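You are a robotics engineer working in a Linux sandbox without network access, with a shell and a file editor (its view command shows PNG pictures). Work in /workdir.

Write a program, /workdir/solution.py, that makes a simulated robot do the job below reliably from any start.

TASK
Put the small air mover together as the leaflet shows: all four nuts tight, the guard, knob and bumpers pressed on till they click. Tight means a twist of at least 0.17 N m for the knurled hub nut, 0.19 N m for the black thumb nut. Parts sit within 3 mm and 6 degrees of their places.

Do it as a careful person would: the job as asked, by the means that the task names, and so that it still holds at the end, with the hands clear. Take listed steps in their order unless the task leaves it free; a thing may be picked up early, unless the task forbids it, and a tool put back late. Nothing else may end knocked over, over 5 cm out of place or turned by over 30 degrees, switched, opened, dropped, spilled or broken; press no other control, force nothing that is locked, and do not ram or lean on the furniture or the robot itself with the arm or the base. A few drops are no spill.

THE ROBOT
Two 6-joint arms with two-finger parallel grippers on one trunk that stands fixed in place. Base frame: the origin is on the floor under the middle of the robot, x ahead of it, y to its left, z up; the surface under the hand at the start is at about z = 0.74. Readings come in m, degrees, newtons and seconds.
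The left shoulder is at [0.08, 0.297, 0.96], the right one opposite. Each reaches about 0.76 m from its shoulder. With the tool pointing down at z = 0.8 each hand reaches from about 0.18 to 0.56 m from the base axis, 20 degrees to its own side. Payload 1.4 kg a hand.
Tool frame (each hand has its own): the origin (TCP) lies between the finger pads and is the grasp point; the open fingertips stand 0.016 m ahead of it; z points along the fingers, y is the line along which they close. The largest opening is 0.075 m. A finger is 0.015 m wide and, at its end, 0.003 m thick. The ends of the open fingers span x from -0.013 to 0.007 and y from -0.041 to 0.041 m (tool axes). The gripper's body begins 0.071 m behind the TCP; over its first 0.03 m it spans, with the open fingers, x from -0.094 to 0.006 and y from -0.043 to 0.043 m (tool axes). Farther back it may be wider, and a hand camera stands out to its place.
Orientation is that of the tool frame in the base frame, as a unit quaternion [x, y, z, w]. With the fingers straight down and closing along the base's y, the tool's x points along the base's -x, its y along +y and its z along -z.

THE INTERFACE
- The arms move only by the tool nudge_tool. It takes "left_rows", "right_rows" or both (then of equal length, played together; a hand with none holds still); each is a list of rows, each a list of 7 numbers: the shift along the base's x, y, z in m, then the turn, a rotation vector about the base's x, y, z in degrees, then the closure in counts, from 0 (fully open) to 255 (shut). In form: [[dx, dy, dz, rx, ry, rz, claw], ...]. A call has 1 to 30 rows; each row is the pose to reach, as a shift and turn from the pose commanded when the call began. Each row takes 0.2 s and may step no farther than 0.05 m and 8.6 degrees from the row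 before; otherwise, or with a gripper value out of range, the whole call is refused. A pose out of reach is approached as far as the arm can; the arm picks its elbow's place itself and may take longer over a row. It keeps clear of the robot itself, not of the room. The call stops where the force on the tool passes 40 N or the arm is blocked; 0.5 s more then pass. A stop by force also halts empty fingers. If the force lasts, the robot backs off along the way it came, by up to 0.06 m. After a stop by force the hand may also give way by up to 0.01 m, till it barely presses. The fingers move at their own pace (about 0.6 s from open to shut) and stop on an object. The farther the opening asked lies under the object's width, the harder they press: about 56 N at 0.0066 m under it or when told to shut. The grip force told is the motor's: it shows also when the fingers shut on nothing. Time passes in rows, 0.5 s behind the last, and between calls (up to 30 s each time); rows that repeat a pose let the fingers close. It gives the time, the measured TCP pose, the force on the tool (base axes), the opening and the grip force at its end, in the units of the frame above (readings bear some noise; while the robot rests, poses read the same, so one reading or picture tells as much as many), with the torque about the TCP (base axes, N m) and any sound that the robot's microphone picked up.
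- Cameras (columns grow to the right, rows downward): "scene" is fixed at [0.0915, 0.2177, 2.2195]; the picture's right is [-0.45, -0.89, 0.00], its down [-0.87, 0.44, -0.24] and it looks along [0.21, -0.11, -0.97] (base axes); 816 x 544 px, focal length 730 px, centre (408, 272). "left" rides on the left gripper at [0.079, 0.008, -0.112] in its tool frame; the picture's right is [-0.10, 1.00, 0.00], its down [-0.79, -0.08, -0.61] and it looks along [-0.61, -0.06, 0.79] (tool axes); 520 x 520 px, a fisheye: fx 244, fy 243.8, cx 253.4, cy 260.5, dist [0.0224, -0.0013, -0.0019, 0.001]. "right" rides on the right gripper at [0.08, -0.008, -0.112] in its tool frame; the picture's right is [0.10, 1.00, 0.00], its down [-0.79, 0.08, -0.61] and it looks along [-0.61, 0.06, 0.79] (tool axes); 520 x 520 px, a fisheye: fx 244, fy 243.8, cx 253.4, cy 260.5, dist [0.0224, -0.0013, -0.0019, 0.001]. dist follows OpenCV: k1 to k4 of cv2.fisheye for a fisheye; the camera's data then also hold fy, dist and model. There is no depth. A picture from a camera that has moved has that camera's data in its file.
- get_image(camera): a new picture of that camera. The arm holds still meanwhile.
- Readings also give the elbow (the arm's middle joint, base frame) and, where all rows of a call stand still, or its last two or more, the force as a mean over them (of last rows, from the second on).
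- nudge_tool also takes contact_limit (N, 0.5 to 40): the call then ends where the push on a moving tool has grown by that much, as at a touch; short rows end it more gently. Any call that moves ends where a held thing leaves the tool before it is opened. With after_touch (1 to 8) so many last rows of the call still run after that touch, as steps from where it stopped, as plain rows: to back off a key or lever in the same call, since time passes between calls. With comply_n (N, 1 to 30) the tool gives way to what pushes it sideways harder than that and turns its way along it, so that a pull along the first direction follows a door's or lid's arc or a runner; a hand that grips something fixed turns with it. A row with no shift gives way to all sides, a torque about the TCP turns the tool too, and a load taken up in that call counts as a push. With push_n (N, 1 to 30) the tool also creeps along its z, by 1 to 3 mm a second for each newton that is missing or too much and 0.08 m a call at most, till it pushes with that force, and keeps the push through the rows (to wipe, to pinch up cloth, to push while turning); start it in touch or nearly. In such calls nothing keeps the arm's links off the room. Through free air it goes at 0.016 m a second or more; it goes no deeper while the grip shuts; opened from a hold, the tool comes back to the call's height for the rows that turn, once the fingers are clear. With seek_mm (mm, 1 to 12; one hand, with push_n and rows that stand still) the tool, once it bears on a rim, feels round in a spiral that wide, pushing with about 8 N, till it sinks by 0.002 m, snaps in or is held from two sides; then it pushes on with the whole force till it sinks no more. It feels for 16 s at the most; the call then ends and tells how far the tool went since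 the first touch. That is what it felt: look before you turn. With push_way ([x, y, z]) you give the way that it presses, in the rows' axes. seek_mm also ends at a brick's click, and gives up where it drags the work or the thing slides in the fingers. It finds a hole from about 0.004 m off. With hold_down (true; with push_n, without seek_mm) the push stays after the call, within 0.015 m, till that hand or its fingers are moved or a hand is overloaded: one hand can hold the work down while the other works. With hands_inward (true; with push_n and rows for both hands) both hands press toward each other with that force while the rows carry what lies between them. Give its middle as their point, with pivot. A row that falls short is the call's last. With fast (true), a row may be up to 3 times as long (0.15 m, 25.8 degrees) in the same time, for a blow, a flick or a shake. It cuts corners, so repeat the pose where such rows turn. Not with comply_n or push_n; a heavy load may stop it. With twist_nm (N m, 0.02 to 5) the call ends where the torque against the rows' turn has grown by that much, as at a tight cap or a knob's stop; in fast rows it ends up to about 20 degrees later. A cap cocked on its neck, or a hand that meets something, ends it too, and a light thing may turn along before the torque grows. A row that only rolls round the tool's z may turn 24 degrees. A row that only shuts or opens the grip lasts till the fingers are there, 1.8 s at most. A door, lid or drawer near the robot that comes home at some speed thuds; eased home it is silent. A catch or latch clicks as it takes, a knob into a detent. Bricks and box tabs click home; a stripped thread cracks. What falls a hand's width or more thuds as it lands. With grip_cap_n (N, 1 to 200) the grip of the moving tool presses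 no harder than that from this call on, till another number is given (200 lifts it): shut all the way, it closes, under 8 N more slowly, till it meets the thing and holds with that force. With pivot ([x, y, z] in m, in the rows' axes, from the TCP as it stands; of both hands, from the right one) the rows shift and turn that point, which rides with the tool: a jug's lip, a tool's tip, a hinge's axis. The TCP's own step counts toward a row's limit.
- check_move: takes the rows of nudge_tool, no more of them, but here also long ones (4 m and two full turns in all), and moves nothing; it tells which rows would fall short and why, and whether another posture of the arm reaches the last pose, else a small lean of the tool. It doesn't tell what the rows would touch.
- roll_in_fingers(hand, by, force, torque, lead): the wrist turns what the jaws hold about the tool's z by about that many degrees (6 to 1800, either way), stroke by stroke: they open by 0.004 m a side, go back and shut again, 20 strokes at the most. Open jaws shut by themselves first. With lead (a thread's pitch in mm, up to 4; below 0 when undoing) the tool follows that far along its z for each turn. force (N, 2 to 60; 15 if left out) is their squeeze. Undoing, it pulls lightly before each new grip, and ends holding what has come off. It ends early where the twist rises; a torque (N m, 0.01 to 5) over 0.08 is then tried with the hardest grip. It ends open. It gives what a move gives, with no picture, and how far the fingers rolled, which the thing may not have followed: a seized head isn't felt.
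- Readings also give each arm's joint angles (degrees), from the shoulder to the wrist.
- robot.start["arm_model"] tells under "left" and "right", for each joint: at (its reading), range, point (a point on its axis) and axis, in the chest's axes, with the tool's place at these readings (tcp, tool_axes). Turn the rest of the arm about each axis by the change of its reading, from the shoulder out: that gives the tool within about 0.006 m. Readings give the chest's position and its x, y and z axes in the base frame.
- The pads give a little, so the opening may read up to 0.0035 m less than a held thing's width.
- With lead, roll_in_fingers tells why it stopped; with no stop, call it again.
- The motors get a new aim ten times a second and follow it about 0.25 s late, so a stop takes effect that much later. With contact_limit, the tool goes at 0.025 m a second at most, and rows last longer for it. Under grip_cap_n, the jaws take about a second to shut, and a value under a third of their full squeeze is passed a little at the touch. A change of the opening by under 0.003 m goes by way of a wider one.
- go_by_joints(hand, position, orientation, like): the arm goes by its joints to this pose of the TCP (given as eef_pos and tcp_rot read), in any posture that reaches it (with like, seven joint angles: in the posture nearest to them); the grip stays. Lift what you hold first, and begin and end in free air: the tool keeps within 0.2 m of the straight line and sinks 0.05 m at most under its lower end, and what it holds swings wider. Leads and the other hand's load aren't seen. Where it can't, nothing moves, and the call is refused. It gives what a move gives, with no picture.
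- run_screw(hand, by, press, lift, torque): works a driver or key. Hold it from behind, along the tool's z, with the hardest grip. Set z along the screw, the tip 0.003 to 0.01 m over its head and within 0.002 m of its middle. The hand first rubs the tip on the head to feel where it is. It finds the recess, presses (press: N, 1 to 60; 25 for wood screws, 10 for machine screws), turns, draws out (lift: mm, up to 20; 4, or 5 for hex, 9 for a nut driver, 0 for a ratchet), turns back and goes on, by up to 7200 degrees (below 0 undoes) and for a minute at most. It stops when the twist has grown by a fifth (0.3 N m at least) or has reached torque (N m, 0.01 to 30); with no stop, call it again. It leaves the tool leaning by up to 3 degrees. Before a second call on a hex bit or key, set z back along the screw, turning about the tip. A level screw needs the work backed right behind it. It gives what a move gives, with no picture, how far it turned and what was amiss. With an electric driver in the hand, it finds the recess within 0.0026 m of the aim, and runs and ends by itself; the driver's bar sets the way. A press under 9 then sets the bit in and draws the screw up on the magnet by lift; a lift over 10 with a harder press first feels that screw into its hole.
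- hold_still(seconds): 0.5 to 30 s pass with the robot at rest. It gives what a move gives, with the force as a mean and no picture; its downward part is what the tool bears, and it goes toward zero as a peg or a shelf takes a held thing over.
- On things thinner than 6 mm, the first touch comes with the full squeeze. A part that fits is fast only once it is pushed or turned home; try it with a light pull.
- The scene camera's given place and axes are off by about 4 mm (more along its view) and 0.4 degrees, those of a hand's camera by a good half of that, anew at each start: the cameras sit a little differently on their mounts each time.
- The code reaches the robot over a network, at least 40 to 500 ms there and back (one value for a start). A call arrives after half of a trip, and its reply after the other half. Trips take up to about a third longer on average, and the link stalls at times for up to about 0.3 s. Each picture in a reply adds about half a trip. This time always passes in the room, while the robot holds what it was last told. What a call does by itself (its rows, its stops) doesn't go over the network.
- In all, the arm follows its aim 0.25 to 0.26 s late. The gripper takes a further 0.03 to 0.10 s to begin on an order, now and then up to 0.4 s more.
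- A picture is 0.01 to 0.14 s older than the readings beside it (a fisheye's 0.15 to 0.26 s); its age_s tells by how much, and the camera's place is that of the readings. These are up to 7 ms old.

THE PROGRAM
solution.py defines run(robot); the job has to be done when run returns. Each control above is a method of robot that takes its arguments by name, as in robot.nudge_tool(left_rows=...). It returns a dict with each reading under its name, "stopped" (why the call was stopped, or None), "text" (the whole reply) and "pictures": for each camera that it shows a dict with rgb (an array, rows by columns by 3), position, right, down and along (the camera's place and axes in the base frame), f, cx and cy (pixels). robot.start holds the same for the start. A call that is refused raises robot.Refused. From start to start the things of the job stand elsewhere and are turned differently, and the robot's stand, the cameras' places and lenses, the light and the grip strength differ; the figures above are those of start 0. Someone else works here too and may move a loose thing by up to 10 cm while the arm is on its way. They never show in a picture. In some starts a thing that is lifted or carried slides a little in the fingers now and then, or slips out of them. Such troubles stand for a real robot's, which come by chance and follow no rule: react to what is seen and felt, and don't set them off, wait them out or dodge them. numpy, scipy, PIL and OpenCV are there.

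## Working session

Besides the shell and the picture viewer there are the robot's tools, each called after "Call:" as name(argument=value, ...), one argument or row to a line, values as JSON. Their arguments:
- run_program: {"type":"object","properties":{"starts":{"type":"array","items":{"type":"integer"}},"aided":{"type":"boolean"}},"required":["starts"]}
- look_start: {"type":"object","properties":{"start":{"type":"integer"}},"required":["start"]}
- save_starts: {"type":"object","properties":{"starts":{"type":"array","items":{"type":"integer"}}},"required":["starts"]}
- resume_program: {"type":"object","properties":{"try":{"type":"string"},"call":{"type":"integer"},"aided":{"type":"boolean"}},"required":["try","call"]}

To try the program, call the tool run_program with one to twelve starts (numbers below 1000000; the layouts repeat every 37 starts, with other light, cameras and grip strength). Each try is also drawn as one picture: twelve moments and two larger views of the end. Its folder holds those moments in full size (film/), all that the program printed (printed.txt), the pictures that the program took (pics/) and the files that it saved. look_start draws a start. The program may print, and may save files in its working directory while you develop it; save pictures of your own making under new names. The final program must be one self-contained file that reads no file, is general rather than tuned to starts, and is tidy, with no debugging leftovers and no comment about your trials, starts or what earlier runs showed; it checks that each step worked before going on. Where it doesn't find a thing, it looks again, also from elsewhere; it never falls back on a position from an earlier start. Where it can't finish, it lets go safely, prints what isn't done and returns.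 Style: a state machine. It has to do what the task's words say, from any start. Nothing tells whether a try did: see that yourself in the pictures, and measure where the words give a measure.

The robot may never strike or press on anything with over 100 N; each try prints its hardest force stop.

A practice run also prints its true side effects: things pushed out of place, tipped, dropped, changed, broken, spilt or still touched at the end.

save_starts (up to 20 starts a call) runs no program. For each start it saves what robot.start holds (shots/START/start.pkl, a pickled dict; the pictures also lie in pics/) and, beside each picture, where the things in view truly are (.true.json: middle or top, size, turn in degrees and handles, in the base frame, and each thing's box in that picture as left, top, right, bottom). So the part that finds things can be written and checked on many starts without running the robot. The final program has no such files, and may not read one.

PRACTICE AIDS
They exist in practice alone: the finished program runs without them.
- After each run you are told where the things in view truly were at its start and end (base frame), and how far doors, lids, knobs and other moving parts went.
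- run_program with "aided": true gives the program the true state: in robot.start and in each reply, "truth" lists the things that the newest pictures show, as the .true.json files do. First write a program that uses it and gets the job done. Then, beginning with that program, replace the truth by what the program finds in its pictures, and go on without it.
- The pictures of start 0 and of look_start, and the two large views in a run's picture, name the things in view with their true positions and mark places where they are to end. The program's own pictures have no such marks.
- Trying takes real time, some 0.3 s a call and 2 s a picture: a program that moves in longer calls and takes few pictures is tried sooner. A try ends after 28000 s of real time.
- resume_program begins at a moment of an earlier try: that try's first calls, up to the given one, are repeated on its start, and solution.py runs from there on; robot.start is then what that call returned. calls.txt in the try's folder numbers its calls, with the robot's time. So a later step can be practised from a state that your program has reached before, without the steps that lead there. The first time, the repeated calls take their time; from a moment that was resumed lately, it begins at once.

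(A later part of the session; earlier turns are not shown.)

```bash
cd /workdir; cat src/h_states.py
```

```text
# ---------------------------------------------------------------- a part in the hand

def hold_spread(part, slide, swing, tight):
    """The covariance of a held part, in the tool's frame: it is free along the pads, and tight across them."""
    M = lever(part.local[:3, 3] - PAD)
    P = spread([slide / 2, tight, slide / 2], [2 * tight, swing, 2 * tight])
    P[:3, :3] += np.outer(part.local[:3, 2], part.local[:3, 2]) * (slide * MM) ** 2
    if len(GRIPS[part.kind].lines) == len(LINES):
        P[3:, 3:] += np.outer(part.local[:3, 2], part.local[:3, 2]) * (swing * DEG) ** 2
    if part.kind == 'upper':
        P += spread([0, 0.2, 0], [swing, 0, swing / 1.5])
    return M @ P @ M.T


def attach(world, arm, part, hold):
    """Notes that the shut jaws have centred and squared the part."""
    local = inverse(arm.pose) @ part.pose
    spot = carried(hold, PAD[None])
    axis = local[:3, 2] * [1, 0, 1]
    R = turn(np.cross(local[:3, 2], axis / norm(axis))) @ local[:3, :3]
    if part.kind == 'grille':
        R = turn(np.cross(R @ hold[:3, 1], [0, 1, 0])) @ R
    part.local = frame(R, carried(local, spot)[0] * [1, 0, 1] - R @ spot[0])
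    world.belief.reset(part, arm, arm.pose @ part.local, hold_spread(part, 1.5, 1.0, 0.3))
    arm.held = part


def tool_for(arm, pose):
    """The tool's pose that gives the held part this pose, or the nearest one that is as good."""
    part = arm.held
    off = yaw_of(part.pose) - yaw_of(pose)
    if part.kind in PERIOD:
        off -= wrapped(off, PERIOD[part.kind])
    return pose @ upright(0, 0, 0, off) @ inverse(part.local)


def levelled(pose, height):
    return upright(*pose[:2, 3], height, yaw_of(pose))


# ---------------------------------------------------------------- the job

State = enum.Enum('State', 'SURVEY CHOOSE SEARCH ARRANGE REACH GRASP DRAG CARRY ALIGN INSERT RELEASE SCREW RECOVER FINISH')


class Assembly:
    """The state machine: each state does one step, checks it, and names the next state."""

    MOST_DRAGS, MOST_TROUBLES, MOST_LEGS = 4, 8, 30
    # The camera judges distance least well, so one attempt after another aims nearer or farther (mm).
    ATTEMPTS = (0, -2, 0, 2, -4, 0, -1, 4)

    def __init__(self, robot):
        self.robot, self.world = robot, World(robot)
        self.shell = self.world.first('lower')
        self.seats = [Seat(kind, self.world.first(base), upright(x * MM, y * MM, rest * MM), (entry - rest) * MM, fastening)
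                      for kind, base, spots, rest, entry, fastening in LEAFLET for x, y in spots]
        self.seat, self.leg, self.arm, self.wanted = self.seats[0], None, self.world.arms[0], None
        self.shell_goal, self.settled, self.drags, self.held_gap = None, None, 0, 0.0
        self.troubles, self.legs = collections.Counter(), collections.Counter()

    def run(self, state=State.SURVEY):
        while state is not None:
            state = self.step(state)

    def step(self, state):
        try:
            return getattr(self, state.name.lower())()
        except (Trouble, self.robot.Refused) as trouble:
            print(f'{self.seat.kind}, {state.name.lower()}: {trouble}')
            self.troubles[self.seat] += 1
            return State.RECOVER if self.troubles[self.seat] <= self.MOST_TROUBLES else State.FINISH

    def loose(self, kind):
        """The parts of this kind that are in sight and not yet on their seats."""
        seated = [seat.part for seat in self.seats]
        return [b for b in self.world.things if b.kind == kind and b.root.seen and b not in seated]

    def survey(self):
        world = self.world
        for arm, post in itertools.product(world.arms, LOOKOUTS):
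            world.look_from(arm, post)
        for arm, post in itertools.product(world.arms, MORE_LOOKOUTS[:len(MORE_LOOKOUTS) // 2]):
            if world.unseen():
                world.look_from(arm, post)
        world.widen_bounds()
        return State.CHOOSE

    def choose(self):
        """Decides what has to be done next for the first open step of the leaflet."""
        if all(seat.done for seat in self.seats):
            return State.FINISH
        seat = self.seat = next(seat for seat in self.seats if not seat.done)
        self.legs[seat] += 1
        if self.legs[seat] > self.MOST_LEGS:
            return State.FINISH
        if not self.shell.seen or not (seat.part or self.loose(seat.kind)):
            self.wanted = seat.kind if self.shell.seen else 'lower'
            return State.SEARCH
        if seat.part:
            return State.SCREW
        if self.settled is None or norm(self.settled - self.shell.place) > 0.04:
            return State.ARRANGE
        for part in sorted(self.loose(seat.kind), key=lambda b: norm(b.place - seat.pose[:3, 3])):
            self.leg = plan_leg(self.world, part, seat)
            if np.isfinite(self.leg.cost):
                return State.REACH
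        raise Trouble('no hand can take the part to its seat')

    def search(self):
        """Looks for what is wanted from more and more places, beginning near where it was last."""
        world = self.world
        missing = [b.root for b in world.things if b.kind == self.wanted and not b.root.seen]
        last = max((b.place for b in missing), key=lambda place: place[0])
        for arm in sorted(world.arms, key=lambda arm: norm(arm.root - last)):
            for post in sorted(LOOKOUTS + MORE_LOOKOUTS, key=lambda post: norm(arm.post(*post)[:3, 3] - last)):
                world.look_from(arm, post)
                if any(b.seen for b in missing):
                    world.widen_bounds()
                    return State.CARRY if self.arm.held else State.CHOOSE
        self.troubles[self.seat] += self.MOST_TROUBLES // 2
        raise Trouble(f'the {self.wanted} is not to be found')

    def arrange(self):
        """Brings the lower shell within easy reach of both hands, first putting aside what is in its way."""
        world = self.world
        if self.shell_goal is None:
            self.shell_goal = plan_shell(world, [seat for seat in self.seats if not seat.done])
        way = way_between(self.shell.pose, self.shell_goal)
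        blockers = in_the_way(world, self.shell, way)
        legs = (plan_stop(world, b, hold_costs(world, b, b.pose, LIFT), taken=way)
                for b in blockers + shut_off(world, self.shell, self.shell_goal))
        if not blockers and self.drags < self.MOST_DRAGS and norm(difference(way[-1], way[0])) > 0.01:
            legs = itertools.chain(legs, [plan_drag(world, self.shell_goal)])
        self.leg = next((leg for leg in legs if np.isfinite(leg.cost)), None)
        if self.leg:
            return State.REACH
        self.shell_goal, self.settled = None, self.shell.place
        return State.CHOOSE

    def reach(self):
        """Brings the open hand over the part and sees that the part is still as planned."""
        leg, arm = self.leg, self.leg.arm
        self.arm, planned = arm, leg.part.pose
        arm.open_to(leg.grip.opening)
        self.world.travel(arm, shifted(planned @ leg.hold, (leg.overlap + 0.02) * UP))
        self.world.look(arm)
        off = difference(leg.part.pose, planned)
        return State.GRASP if leg.part.root.seen and norm(off[:3]) < 0.008 and norm(off[3:]) < 10 * DEG else State.CHOOSE

    def grasp(self):
        leg, arm, part = self.leg, self.arm, self.leg.part
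        if arm.steer(shifted(part.pose @ leg.hold, (leg.overlap + 0.008) * UP), part.pose @ leg.hold, speed=0.01):
            raise Trouble('the fingers met something')
        self.world.look(arm)
        off = norm(difference(part.pose @ leg.hold, arm.pose)[:3])
        if not part.root.seen or off > 0.007:
            raise Trouble('the part is not between the fingers')
        if off > 0.002:
            arm.steer(part.pose @ leg.hold)
        arm.grip((leg.grip.width - 8) * MM, grip_cap_n=200)
        self.held_gap = arm.gap
        if not max(leg.grip.width - 5, 2) < arm.gap / MM < leg.grip.width + 3:
            self.world.belief.loosen(part, flat(3, 2))
            raise Trouble('the jaws did not shut on the part')
        if part is self.shell:
            return State.DRAG
        lift = LIFT + self.seat.depth * (part.parent is not None and part.kind != 'grille')
        attach(self.world, arm, part, leg.hold)
        arm.shift(lift * UP, 0.01)
        return State.CARRY

    def drag(self):
        arm, shell, goal = self.arm, self.shell, self.leg.seat.pose
        self.drags, self.shell_goal = self.drags + 1, None
        hold = inverse(shell.pose) @ arm.pose
        if not arm.move(*(way_between(shell.pose, goal)[1:] @ hold), speed=0.01, rest=2):
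            arm.move(nudged(goal @ hold, difference(goal @ hold, arm.pose)), speed=0.006, rest=2)
        self.world.belief.reset(shell, None, levelled(arm.pose @ inverse(hold), TABLE), flat(6, 5))
        self.let_go(self.leg.grip.opening, 0.045)
        self.world.look(arm, Belief.WIDE)
        return State.CHOOSE

    def check_hold(self):
        if abs(self.arm.gap - self.held_gap) > 0.003:
            raise Trouble('the part has slipped from the fingers')

    def carry(self):
        """Takes the held part to over its seat, or to a free place if this hold does not serve there."""
        world, arm, part, seat = self.world, self.arm, self.arm.held, self.leg.seat
        self.check_hold()
        if seat.base and not self.shell.seen:
            self.wanted = 'lower'
            return State.SEARCH
        turns = upright(0, 0, 0, np.arange(0, 6.28, PERIOD.get(part.kind, 5 * DEG)))
        tools = seat.pose @ turns @ inverse(part.local)
        costs = tool_costs(world, arm, part, tools, seat.depth + LIFT)
        if not np.isfinite(costs.min()):
            self.leg.seat = self.spare_seat()
            return State.CARRY
        world.travel(arm, shifted(tools[costs.argmin()], (seat.depth + max(LIFT, 0.35 * part.shape.radius)) * UP))
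        self.check_hold()
        return State.ALIGN

    def spare_seat(self):
        """A free place on the table for the held part."""
        arm, part = self.arm, self.arm.held
        poses = free_poses(self.world, part)
        if part.kind not in PERIOD:
            poses = (poses[:, None] @ upright(0, 0, 0, np.arange(0, 6.28, 45 * DEG))).reshape(-1, 4, 4)
        costs = tool_costs(self.world, arm, part, poses @ inverse(part.local), LIFT) + 3 * norm(poses[:, :3, 3] - part.place)
        if part.kind == 'grille' or not np.isfinite(costs).any():
            raise Trouble('this hold serves neither at the seat nor on the table')
        return Seat(part.kind, None, poses[costs.argmin()])

    def watch(self, slide, swing, first=False):
        """Looks at the held part, allowing that it has moved in the fingers by about so much (mm, degrees)."""
        world, part = self.world, self.arm.held
        self.check_hold()
        world.belief.loosen(part, hold_spread(part, slide, swing, 0.1))
        world.look(self.arm, Belief.WIDE if first else Belief.NARROW, World.SURE if first else World.HIDDEN)
        if part.match < World.SURE:
            world.belief.loosen(part, hold_spread(part, 3, 8, 0.2))
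            world.look(self.arm, Belief.WIDE, World.HIDDEN)

    def aim_offset(self):
        seat, away = self.leg.seat, (self.arm.held.place - self.arm.camera.place) * [1, 1, 0]
        return self.ATTEMPTS[seat.attempts % len(self.ATTEMPTS)] * MM * away / norm(away)

    def over_seat(self, height):
        """The tool's pose with the held part so high over its seat."""
        return shifted(tool_for(self.arm, self.leg.seat.pose), self.aim_offset() + height * UP)

    def align(self):
        """Lowers the part to just over its seat, looking and correcting until it lines up."""
        arm, part, seat = self.arm, self.arm.held, self.leg.seat
        planned = seat.pose
        self.watch(1.5, 3, True)
        for _ in range(4):
            off = difference(seat.pose, planned)
            if seat.base and (not self.shell.seen or norm(off[:3]) > 0.015 or norm(off[3:]) > 10 * DEG):
                return State.CARRY
            arm.steer(self.over_seat(seat.depth + HOVER))
            if seat.base is None:
                break
            self.watch(0.3, 0.7)
            lean, yaw = seat.skew(part)
            if (norm((seat.miss(part) - self.aim_offset())[:2]) < 0.0015 and lean < min(3 * DEG, 0.003 / part.shape.radius)
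                    and abs(yaw) < min(2 * DEG, 0.0012 / part.shape.radius)):
                break
        return State.INSERT

    def insert(self):
        """Sets the part in, or presses it on; if it does not go home, it is lifted and lined up anew."""
        arm, seat = self.arm, self.leg.seat
        if seat.base is None:
            arm.steer(self.over_seat(-0.002))
            return State.RELEASE
        clicks = arm.clicks
        arm.steer(self.over_seat(seat.depth + HOVER / 2), self.over_seat(seat.depth - 0.007), speed=0.005)
        if self.press_home(clicks) if seat.fastening == 'press' else self.set_home():
            return State.RELEASE
        seat.attempts += 1
        if seat.attempts % 4 == 0:
            raise Trouble('the part does not go home on its seat')
        self.lift_off(seat.depth + HOVER)
        return State.ALIGN

    def press_home(self, clicks):
        """Presses step by step until there has been one click more."""
        for _ in range(6):
            if self.arm.clicks == clicks and self.arm.told('wrist_force')[2] < 20:
                self.arm.shift(-0.003 * UP, 0.004, 1)
        return self.arm.clicks > clicks

    def set_home(self):
        """Lowers a part that has passed the mouth of its seat the rest of the way, and sees that it got there."""
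        arm, part, seat = self.arm, self.arm.held, self.leg.seat
        rim = max(seat.depth - 0.0035, seat.depth / 2)
        if seat.miss(part)[2] > rim:
            return False
        for beyond in (0.003, 0.004):
            arm.shift(-max(seat.miss(part)[2] + beyond, 0) * UP, 0.006, 1)
            self.watch(0.5, 1)
            if seat.miss(part)[2] < min(0.003, rim):
                return norm(seat.miss(part)[:2]) < 0.005
        return False

    def lift_off(self, height):
        arm = self.arm
        arm.ease()
        arm.shift(max(height - self.leg.seat.miss(arm.held)[2], HOVER) * UP, 0.008, 1)

    def let_go(self, gap, lift):
        """Takes the push off the hand, opens it and lifts it."""
        arm = self.arm
        arm.ease()
        arm.grip(gap, grip_cap_n=200)
        arm.held = None
        arm.shift(lift * UP, 0.012, 1)

    def release(self):
        """Lets go of the part and sees that it stays where it was put."""
        world, arm, part, seat = self.world, self.arm, self.arm.held, self.leg.seat
        self.check_hold()
        pose = levelled(part.pose, seat.pose[2, 3])
        world.belief.reset(part, seat.base, pose, spread([1, 1, 2], [1, 1, 2]) if seat.base else flat(2, 2))
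        world.belief.loosen(self.shell, flat(1, 0.5))
        self.let_go(self.leg.grip.opening, self.leg.overlap + 0.02)
        world.look(arm)
        if seat.base is None:
            return State.CHOOSE
        if self.shell.seen and part.match < 0.3:
            world.lose(part)
            raise Trouble('the part has not stayed on its seat')
        if norm(seat.miss(part)) > 0.0035 or max(np.abs(seat.skew(part))) > 6 * DEG:
            world.belief.loosen(part, spread(3, 3))
            raise Trouble('the part sits askew')
        world.belief.reset(part, seat.base, levelled(part.pose, seat.pose[2, 3]), spread(0.4, 0.3))
        seat.part, seat.done = part, seat.fastening != 'screw'
        return State.CHOOSE

    def screw(self):
        """Runs a nut down with light, quick strokes and tightens it with the full grip."""
        world, seat, nut = self.world, self.seat, self.seat.part
        grip, (length, pitch) = GRIPS[nut.kind], THREADS[nut.kind]
        arm, tilt, first, last = plan_strokes(world, nut, shifted(seat.pose, -length * UP))
        self.arm = arm

        def sunk():
            return min(length, pitch * seat.turned / 360)

        def tools(lines):
            return shifted(seat.pose, -sunk() * UP) @ hold_pose(grip, tilt, 90, lines)

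        def line():
            x, y, _ = arm.pose[:3, 1] @ seat.pose[:3, :3]
            return (first + last) / 2 + wrapped(np.arctan2(-y, -x) / DEG - (first + last) / 2, 360)

        def swing(end, step, sink=0.0, **options):
            start, count = line(), int(abs(end - line()) / step) + 1
            share = np.arange(1, count + 1) / count
            poses = shifted(tools(start + (end - start) * share), -sink * np.outer(share, UP))
            return arm.play(arm.reading_for(poses), 1, fast=bool(step > 6), **options), start - line()

        def stroke(end, step, squeeze, twist):
            """Turns the nut; returns whether it held against this twist."""
            arm.grip(0, grip_cap_n=squeeze)
            if abs(arm.gap / MM - grip.width + 1) > 3.5:
                raise Trouble('the jaws did not shut on the nut')
            stopped, angle = swing(end, step, 0.0015, twist_nm=twist)
            seat.turned += angle
            arm.grip(grip.opening)
            nut.local = levelled(nut.local, seat.local[2, 3] - sunk())
            return 'torque' in (stopped or '')

        def centre():
            world.belief.loosen(self.shell, flat(1.5, 1))
            world.look(arm)
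            off = norm(difference(tools(first), arm.pose)[:2])
            if not self.shell.seen or off > 0.012:
                raise Trouble('the shell has moved')
            if norm(difference(tools(first), arm.pose)[:3]) > 0.0015:
                arm.steer(tools(first))

        arm.open_to(grip.opening)
        world.travel(arm, shifted(tools(first), 0.028 * UP))
        centre()
        quick, snug = 20 - 12 * np.sin(tilt), False
        for count in itertools.count():
            if count % 3 == 0:
                centre()
            if not snug:
                snug = stroke(last, quick, 15, 0.15)
            elif stroke(max(last, first - 70), 3, 200, 0.27) and seat.turned > 0.6 * 360 * length / pitch:
                break
            else:
                snug = False
            swing(first, quick)
            if seat.turned > 2 * 360 * length / pitch or count > 100:
                seat.turned = 0.0
                raise Trouble('the nut does not come tight')
        arm.shift(0.03 * UP, 0.012, 1)
        nut.local = levelled(nut.local, seat.local[2, 3] - length)
        world.belief.loosen(nut, spread([0, 0, 2], 0))
        world.belief.loosen(self.shell, flat(1.5, 1))
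        world.look(arm)
        seat.done = True
        return State.CHOOSE

    def recover(self):
        """Backs the hand out of the trouble; a part that is still held is tried again, or put down and gripped anew."""
        arm = self.arm
        if arm.held and abs(arm.gap - self.held_gap) > 0.003:
            self.world.lose(arm.held)
            arm.held = None
        if arm.held:
            self.lift_off(self.leg.seat.depth + 0.015)
            if self.troubles[self.seat] % 2 == 0 and arm.held.kind != 'grille':
                self.leg.seat = self.spare_seat()
            return State.CARRY
        self.let_go(arm.gap + 0.013, 0.04)
        self.world.look(arm, Belief.WIDE)
        return State.CHOOSE

    def finish(self):
        """Puts down what is still held, takes the hands away and tells what is left undone."""
        arm = self.arm
        with contextlib.suppress(Trouble, self.robot.Refused):
            if arm.held:
                self.leg.seat = self.spare_seat()
                self.carry()
                self.align()
                self.insert()
                self.release()
        for arm in self.world.arms:
            with contextlib.suppress(Trouble, self.robot.Refused):
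                self.world.park(arm)
        left = [seat.kind + ' (not tight)' * bool(seat.part) for seat in self.seats if not seat.done]
        print('Not done: ' + ', '.join(left) if left else 'The air mover is assembled.')


def run(robot):
    Assembly(robot).run()
```

```bash
cd /workdir; cat src/c_vision.py src/d_arm.py
```

```text
# ---------------------------------------------------------------- pictures

class Picture:
    """A fisheye picture, with its colours taken relative to the table top."""

    def __init__(self, data):
        self.focal = np.array([data['f'], data['fy']])
        self.centre = np.array([data['cx'], data['cy']])
        self.bend = np.r_[np.array(data['dist'])[::-1], 1]
        u, _, v = np.linalg.svd(np.array([data['right'], data['down'], data['along']]).T)
        self.told = frame(u @ v, data['position'])
        self.rgb = data['rgb'].astype(np.float32)
        height, width = self.rgb.shape[:2]
        self.valid = cv2.circle(np.zeros((height, width), np.uint8), (width // 2, height // 2), 275, 1, -1)
        self.valid[:3] = self.valid[-3:] = self.valid[:, :3] = self.valid[:, -3:] = 0
        self.pose, self.colour, self.mask = None, None, None

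    def project(self, points):
        local = (points - self.pose[:3, 3]) @ self.pose[:3, :3]
        r = norm(local[..., :2]) + 1e-12
        angle = np.arctan2(r, local[..., 2])
        return self.centre + self.focal * local[..., :2] * (angle * np.polyval(self.bend, angle ** 2) / r)[..., None]

    def rays(self, pixels):
        flat = (pixels - self.centre) / self.focal
        angle = r = norm(flat) + 1e-12
        for _ in range(4):
            angle = r / np.polyval(self.bend, angle ** 2)
        return np.c_[flat * (np.sin(angle) / r)[:, None], np.cos(angle)] @ self.pose[:3, :3].T

    def sample(self, image, pixels):
        grid = pixels.astype(np.float32).reshape(len(pixels), -1, 2)
        values = cv2.remap(image, grid, None, cv2.INTER_LINEAR)
        return values.reshape(pixels.shape[:-1] + image.shape[2:])

    def cast(self, bodies, rays):
        """For each ray the depth, the index of the body met (-1: the table) and its colour."""
        eye = self.pose[:3, 3]
        depth = np.minimum((TABLE - eye[2]) / np.minimum(rays[:, 2], -1e-3), FAR - 1)
        who, colour = np.full(len(rays), -1), np.ones((len(rays), 3))
        for k, body in enumerate(bodies):
            T = body.pose
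            origin, local = (eye - T[:3, 3]) @ T[:3, :3], rays @ T[:3, :3]
            to_middle = body.shape.middle - origin
            near = np.flatnonzero(to_middle @ to_middle - np.maximum(local @ to_middle, 0) ** 2 < body.shape.radius ** 2)
            if len(near):
                t, paint = body.shape.cast(origin[None], local[near])
                first = t < depth[near]
                depth[near[first]], who[near[first]], colour[near[first]] = t[first], k, paint[first]
        return depth, who, colour

    def uncovered(self, bodies):
        """A quarter-size mask of the pixels that none of these bodies covers."""
        key = [id(b) for b in bodies]
        if self.mask is None or self.mask[0] != key:
            mask = self.valid[::4, ::4].copy()
            mask[rows, columns] = self.cast(bodies, self.rays(np.c_[columns, rows] * 4))[1] < 0
            self.mask = key, cv2.erode(mask, np.ones((3, 3)))
        return self.mask[1]

    def balance(self, bodies, fallback):
        """Finds the table's colour among the pixels that should show bare table, and returns it."""
        pixels = np.argwhere(self.valid[::8, ::8])[:, ::-1] * 8
        rays = self.rays(pixels)
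        depth, who, _ = self.cast(bodies, rays)
        x, y, _ = (self.pose[:3, 3] + rays * depth[:, None]).T
        seen = self.rgb[pixels[:, 1], pixels[:, 0]][(who < 0) & (x > 0.36) & (x < 0.68) & (np.abs(y) < 0.55)]
        grey = fallback
        if len(seen) > 60:
            logs = np.log(seen + 4)
            marks = np.c_[(logs - logs.mean(1, keepdims=True)) / 0.03, logs.mean(1) / 0.25]
            alike = norm(marks[::4, None] - marks) < 1
            grey = np.median(seen[alike[alike.sum(1).argmax()]], 0)
        self.colour = (self.rgb / grey).astype(np.float32)
        return grey

    def edges(self, body, bodies):
        """The body's edge points that should show, their pixels and normals, and the colour step across them."""
        T, eye = body.pose, self.pose[:3, 3]
        points, tangents = body.shape.edges((eye - T[:3, 3]) @ T[:3, :3])
        points, tangents = carried(T, points), tangents @ T[:3, :3].T
        pixels = self.project(points)
        keep = self.sample(self.valid, pixels) > 0
        points, tangents, pixels = points[keep], tangents[keep], pixels[keep]
        along = (self.project(points + 1e-4 * tangents) - pixels) / 1e-4
        normals = along[:, ::-1] * [-1, 1] / (norm(along)[:, None] + 1e-12)
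        probes = np.vstack([pixels + k * normals for k in (0.15, -0.15, 1, -1)])
        depth, _, colour = self.cast(bodies, self.rays(probes))
        depth, colour, distance = depth.reshape(4, -1), colour.reshape(4, -1, 3), norm(points - eye)
        step = colour[2] - colour[3]
        keep = ((depth[:2].min(0) > distance - 4 * MM) & (depth[:2].max(0) > distance - 0.8 * MM)
                & (np.abs(step).max(1) > 0.15) & (np.abs(step - colour[0] + colour[1]).max(1) < 0.05)
                & (norm(along) * distance / self.focal[0] > 0.25))
        return points[keep], pixels[keep], normals[keep], step[keep]

    def peaks(self, pixels, normals, step, reach):
        """Where along each normal the picture has a colour step like the expected one, and how clearly."""
        offsets = np.arange(-reach - 1, reach + 1.01, 0.5)
        wanted = step - 0.8 * step.mean(1, keepdims=True)
        line = pixels[:, None] + offsets[:, None] * normals[:, None]
        beside = normals[:, None, ::-1] * [0.8, -0.8]
        colours = sum(self.sample(self.colour, line + k * beside) for k in (-1, 0, 1)) / 3
        slope = np.einsum('nsc,nc->ns', colours[:, 2:] - colours[:, :-2], wanted) / (step * wanted).sum(1)[:, None]
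        slope *= self.sample(self.valid, line[:, 1:-1])
        left, middle, right = slope[:, :-2], slope[:, 1:-1], slope[:, 2:]
        top = (middle >= left) & (middle > right) & (middle > 0.05)
        where = offsets[2:-2] + top * 0.25 * (left - right) / np.where(top, left - 2 * middle + right, -1)
        return where, top * np.minimum(middle / 0.2, 1)

    def slopes(self, points, pixels, normals, origin):
        """How far the pixels move along their normals for a shift and a turn (about the origin) of the points."""
        g = np.stack([((self.project(points + 1e-5 * e) - pixels) * normals).sum(1) / 1e-5 for e in np.eye(3)], 1)
        return np.c_[g, np.cross(points - origin, g)]


def matched(where, strength, expected, blur):
    """The peak that each edge point most likely belongs to, and the trust in that."""
    weight = strength * np.exp(-0.5 * ((where - expected[:, None]) / blur) ** 2)
    total = weight.sum(1)
    return (weight * where).sum(1) / (total + 1e-9), total / (total + 0.15)


# ---------------------------------------------------------------- what is believed about the world

def spread(shift, turns):
    """A covariance from the deviations of a shift (mm) and a turn (degrees)."""
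    return np.diag(np.r_[np.broadcast_to(shift, 3) * MM, np.broadcast_to(turns, 3) * DEG] ** 2)


class Body:
    """A part, a camera or the fingers: placed relative to a parent (or the room), with six error states."""

    def __init__(self, kind, shape, parent, local):
        self.kind, self.shape, self.parent, self.local = kind, shape, parent, local
        self.slot, self.seen = None, False
        self.match, self.shown = 0.0, 0

    @property
    def pose(self):
        return self.local if self.parent is None else self.parent.pose @ self.local

    @property
    def place(self):
        return self.pose[:3, 3]

    @property
    def root(self):
        """The thing on the table, or in a hand, that this one sits on."""
        return self.parent.root if isinstance(self.parent, Body) else self

    def distance(self, points):
        """How far these points of the room lie from the body, up to 0.03 m."""
        T, room = self.pose, np.full(points.shape[:-1], 0.03)
        near = (np.abs(points - carried(T, self.shape.middle[None])[0]) < self.shape.radius + 0.03).all(-1)
        if near.any():
            room[near] = self.shape.distance((points[near] - T[:3, 3]) @ T[:3, :3])
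        return room

    def model_error(self, eye):
        """What a fit cannot tell, as the model is not exact: above all, how far away a small thing is."""
        depth = np.r_[self.place - eye, 0, 0, 0] * 0.25 * MM / self.shape.radius
        return spread(0.25, 0.2) + np.outer(depth, depth)

    def sensitivity(self):
        return np.eye(6) if self.parent is None else both(self.parent.pose[:3, :3])

    def correct(self, step):
        self.local = nudged(self.local, step)


class Belief:
    """A Kalman filter over the error states of the arms and all bodies, updated by fitting edges."""

    WIDE = ((16, (8, 6, 4, 3)), (8, (3, 2, 1.5)), (4, (1.5, 1, 0.8)), (3, (0.8, 0.8)))
    NARROW = ((7, (3, 2, 1.5)), (3, (1.2, 0.8, 0.8)))

    def __init__(self):
        self.nodes, self.P = [], np.zeros((0, 0))

    def add(self, node, covariance):
        n, k = len(self.P), len(covariance)
        node.slot = slice(n, n + k)
        self.P = np.pad(self.P, (0, k))
        self.P[node.slot, node.slot] = covariance
        self.nodes.append(node)
        return node

    def reset(self, body, parent, pose, covariance):
        body.parent, body.local = parent, pose if parent is None else inverse(parent.pose) @ pose
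        self.P[body.slot] = self.P[:, body.slot] = 0
        self.P[body.slot, body.slot] = covariance

    def saved(self):
        return self.P.copy(), [dict(vars(node)) for node in self.nodes]

    def restore(self, saved):
        self.P = saved[0].copy()
        for node, values in zip(self.nodes, saved[1]):
            vars(node).update(values)

    def loosen(self, body, covariance):
        self.P[body.slot, body.slot] += covariance

    def motion(self, node, point):
        """How the node shifts at that point, and turns, with each error state."""
        H = np.zeros((6, len(self.P)))
        while node is not None:
            H[:, node.slot] += lever(point - node.pose[:3, 3]) @ node.sensitivity()
            node = node.parent
        return H

    def correct(self, step):
        for node in self.nodes:
            if step[node.slot].any():
                node.correct(step[node.slot])

    def fit(self, picture, camera, subjects, bodies, schedule, hopeless=0.0, start=None):
        """Moves all estimates so that the subjects' edges meet the picture's; all bodies may hide them."""
        done, P = np.zeros(len(self.P)) if start is None else start, self.P
        self.correct(done)
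        for reach, blurs in schedule:
            picture.pose = camera.pose
            terms = []
            for body in subjects:
                points, pixels, normals, step = picture.edges(body, bodies)
                body.shown = len(points) if len(points) >= 6 else 0
                if body.shown:
                    terms.append((body, picture.slopes(points, pixels, normals, body.place),
                                  *picture.peaks(pixels, normals, step, reach)))
            if not terms:
                break
            eye = self.motion(camera, camera.place)
            H = np.vstack([self.motion(b, b.place) - lever(b.place - camera.place) @ eye for b, *_ in terms])
            S = H @ self.P @ H.T + linalg.block_diag(*[b.model_error(camera.place) for b, *_ in terms])
            here = H @ done
            move, information, pull = np.zeros(len(H)), np.zeros_like(S), np.zeros(len(H))
            for blur in np.repeat(blurs, 3):
                for k, (body, J, where, strength) in enumerate(terms):
                    own = slice(6 * k, 6 * k + 6)
                    found, trust = matched(where, strength, J @ move[own], blur)
                    weighted = J.T * trust / (2 * blur * blur)
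                    information[own, own], pull[own], body.match = weighted @ J, weighted @ found, trust.mean()
                gain = inverse(np.eye(len(S)) + information @ S)
                force = gain @ (pull + information @ here)
                move = S @ force - here
            total = self.P @ H.T @ force
            self.correct(total - done)
            done, P = total, self.P - self.P @ H.T @ gain @ information @ H @ self.P
            if joint_match(subjects)[0] < hopeless:
                break
        picture.pose = camera.pose
        self.P = (P + P.T) / 2


def joint_match(bodies):
    """The share of these bodies' edge points that the last fit found, and their number."""
    shown = sum(b.shown for b in bodies)
    return sum(b.match * b.shown for b in bodies) / max(shown, 1), shown


# ---------------------------------------------------------------- the arms

class Trouble(Exception):
    """A step did not work out; the message says how."""


class Arm:
    """One arm: its readings, the correction from them to the true pose, and its moves.

    Error states: six joint offsets, three sags, a shift of the whole arm, and a drift that changes as it moves.
    """

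    DRIFT = spread(0.9, 0.22)
    LAG = np.array([0.0, 0.25, 0.08, 0.48, 0.42, 0.5]) * DEG
    OPENING = 0.075

    def __init__(self, robot, belief, name):
        self.robot, self.belief, self.name = robot, belief, name
        self.side = 1 if name == 'left' else -1
        self.root = np.array([0.06, 0.3 * self.side, 0.96])
        self.parent, self.slot, self.held, self.reply = None, None, None, robot.start
        self.errors = np.zeros(18)
        self.read = self.aim = self.told_pose()
        self.lead = np.zeros(6)
        self.pose, self.claw, self.clicks, self.grey = self.read, 0, 0, np.full(3, 150.0)
        mixing = np.eye(18)
        mixing[9:12, :6] = -self.jacobian()[:3]
        sizes = np.r_[np.array([0.6, 0.9, 0.9, 3, 2, 1.5, 0.7, 0.7, 0.7]) * DEG, [6 * MM] * 3]
        belief.add(self, mixing @ np.diag(np.r_[sizes ** 2, np.diag(self.DRIFT)]) @ mixing.T)
        self.mount = inverse(self.read) @ Picture(robot.start['pictures'][name]).told
        self.camera = belief.add(Body('camera', None, self, self.mount), spread(2.2, 0.3))
        self.fingers = belief.add(Body('fingers', None, self, np.eye(4)), spread(0.1, 0.05))

    def told(self, key):
        return np.array(self.reply[f'{self.name}_{key}'])

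    def told_pose(self):
        return frame(Rotation.from_quat(self.told('tcp_rot')).as_matrix(), self.told('eef_pos'))

    @property
    def gap(self):
        return float(self.told('finger_gap'))

    @staticmethod
    def sag(q):
        """How the three sags enter the joints."""
        M = np.zeros(q.shape + (3,))
        total = np.cumsum(q[..., 1:4], -1)
        M[..., 1, 0], M[..., 2, 1], M[..., 3, 2] = np.moveaxis(np.sin(total), -1, 0)
        return M

    def offsets(self, q):
        return self.errors[:6] + self.sag(q) @ self.errors[6:9]

    def true_at(self, q):
        T = tool_at(self.root, q + self.offsets(q))
        return frame(turn(self.errors[15:]) @ T[..., :3, :3], T[..., :3, 3] + self.errors[9:12] + self.errors[12:15])

    def joints(self, pose):
        """The joint readings at which the tool truly has this pose."""
        T = frame(turn(-self.errors[15:]) @ pose[..., :3, :3], pose[..., :3, 3] - self.errors[9:12] - self.errors[12:15])
        q = joints_for(self.root, T)
        return q - self.offsets(q - self.offsets(q))

    def reading_for(self, pose):
        return tool_at(self.root, self.joints(pose))

    def jacobian(self):
        q = joints_for(self.root, self.read)
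        q = q + self.offsets(q)
        return difference(tool_at(self.root, q + 1e-5 * np.eye(6)), tool_at(self.root, q)).T / 1e-5

    def sensitivity(self):
        J = self.jacobian()
        return np.hstack([J, J @ self.sag(joints_for(self.root, self.read)), np.eye(6, 3), np.eye(6)])

    def correct(self, step):
        self.errors = self.errors + step
        self.pose = self.true_at(joints_for(self.root, self.read))

    def update(self, read):
        """Takes a new reading; the farther the arm went, the less is known of its drift."""
        step = difference(read, self.read)
        kept = np.exp(-(norm(step[:3]) + 0.15 * norm(step[3:])) / 0.12)
        drift = slice(self.slot.start + 12, self.slot.stop)
        self.belief.P[drift] *= kept
        self.belief.P[:, drift] *= kept
        self.belief.P[drift, drift] += (1 - kept ** 2) * self.DRIFT
        self.read = read
        self.correct(np.r_[np.zeros(12), (kept - 1) * self.errors[12:]])

    def call(self, control, **arguments):
        self.reply = getattr(self.robot, control)(**arguments)
        self.update(self.told_pose())
        self.clicks += 'snap' in self.reply['text'] or 'click' in self.reply['text']
        return self.reply

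    def picture(self):
        picture = Picture(self.robot.get_image(camera=self.name)['pictures'][self.name])
        self.update(picture.told @ inverse(self.mount))
        self.fingers.shape = gripper_shape(self.gap)
        picture.pose = self.camera.pose
        return picture

    def play(self, aims, rest=0, **options):
        """Runs through these readings, one a row. Returns why it was stopped, if it was.

        Each joint is commanded ahead by as much as its friction holds it back.
        """
        aims = list(aims) + [aims[-1]] * rest
        for first in range(0, len(aims), 30):
            part = aims[first:first + 30]
            q, leads = joints_for(self.root, np.array([self.aim] + part)), [self.lead]
            for step in np.diff(q, axis=0):
                leads.append(np.clip(leads[-1] + 4 * step, -self.LAG, self.LAG))
            commands = tool_at(self.root, q + leads)
            rows = np.c_[difference(commands[1:], commands[0]) / np.repeat([1, DEG], 3), np.full(len(part), self.claw)]
            stopped = self.call('nudge_tool', **{f'{self.name}_rows': rows.tolist()}, **options)['stopped']
            if stopped:
                self.aim, self.lead = self.read, np.zeros(6)
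                return stopped
            self.aim, self.lead = part[-1], leads[-1]
        return None

    def rebase(self, share=1.0):
        """In free air: takes the reading for what the command stands for, so that the next move makes up the rest."""
        self.aim = nudged(self.aim, share * difference(self.read, self.aim))

    def ease(self):
        """In touch: takes the push off the hand."""
        self.play(self.paced([self.read], 0.01))

    def paced(self, aims, speed):
        """Rows along these readings, at most so many metres a row, eased at both ends."""
        aims = [self.aim] + list(aims)
        steps = np.array([difference(b, a) for a, b in zip(aims, aims[1:])])
        rows = np.maximum(norm(steps[:, :3]) / speed, norm(steps[:, 3:]) / min(6.5 * DEG, 4 * speed)) + 1e-6
        ends = np.r_[0, np.cumsum(rows)]
        count = int(np.ceil(ends[-1]))
        pace = np.ones(1) if ends[-1] < 0.5 else np.r_[0.5, np.ones(count - 1), 0.5]
        marks = np.interp(np.cumsum(pace) / pace.sum() * ends[-1], ends, np.arange(len(aims)))
        index = np.minimum(marks.astype(int), len(steps) - 1)
        return [nudged(aims[k], steps[k] * (mark - k)) for k, mark in zip(index, marks)]

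    def move(self, *poses, speed=0.03, rest=0, **options):
        """Goes through these true poses in straight lines."""
        return self.play(self.paced([self.reading_for(p) for p in poses], speed), rest, **options)

    def shift(self, offset, speed=0.02, rest=0, **options):
        return self.play(self.paced([shifted(self.aim, offset)], speed), rest, **options)

    def steer(self, *poses, speed=0.008):
        """A move from free air that is to end exactly."""
        self.rebase()
        return self.move(*poses, speed=speed, rest=1)

    def open_to(self, gap):
        self.claw = int(np.clip(round(255 * (1 - gap / self.OPENING)), 0, 255))

    def grip(self, gap, **options):
        self.open_to(gap)
        self.play([self.aim], **options)

    def post(self, swing, reach, height, tilt, heading):
        """A pose over the table; a hand that holds something keeps its tilt."""
        x, y = self.root[:2] + polar(reach, swing * self.side)
        tilt = np.arccos(min(-self.pose[2, 2], 1)) if self.held else tilt * DEG
        return frame(pointing((swing + heading) * self.side * DEG, tilt), [x, y, height])

    def outline(self, gap=None):
        """Points on the hand and on what it holds, in the tool's frame."""
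        points = gripper_points(max(self.gap, self.OPENING * (1 - self.claw / 255)) if gap is None else gap)
        if self.held is None:
            return points
        own = self.held.shape.points
        return np.r_[points, carried(self.held.local, own[::1 + len(own) // 300])]
```

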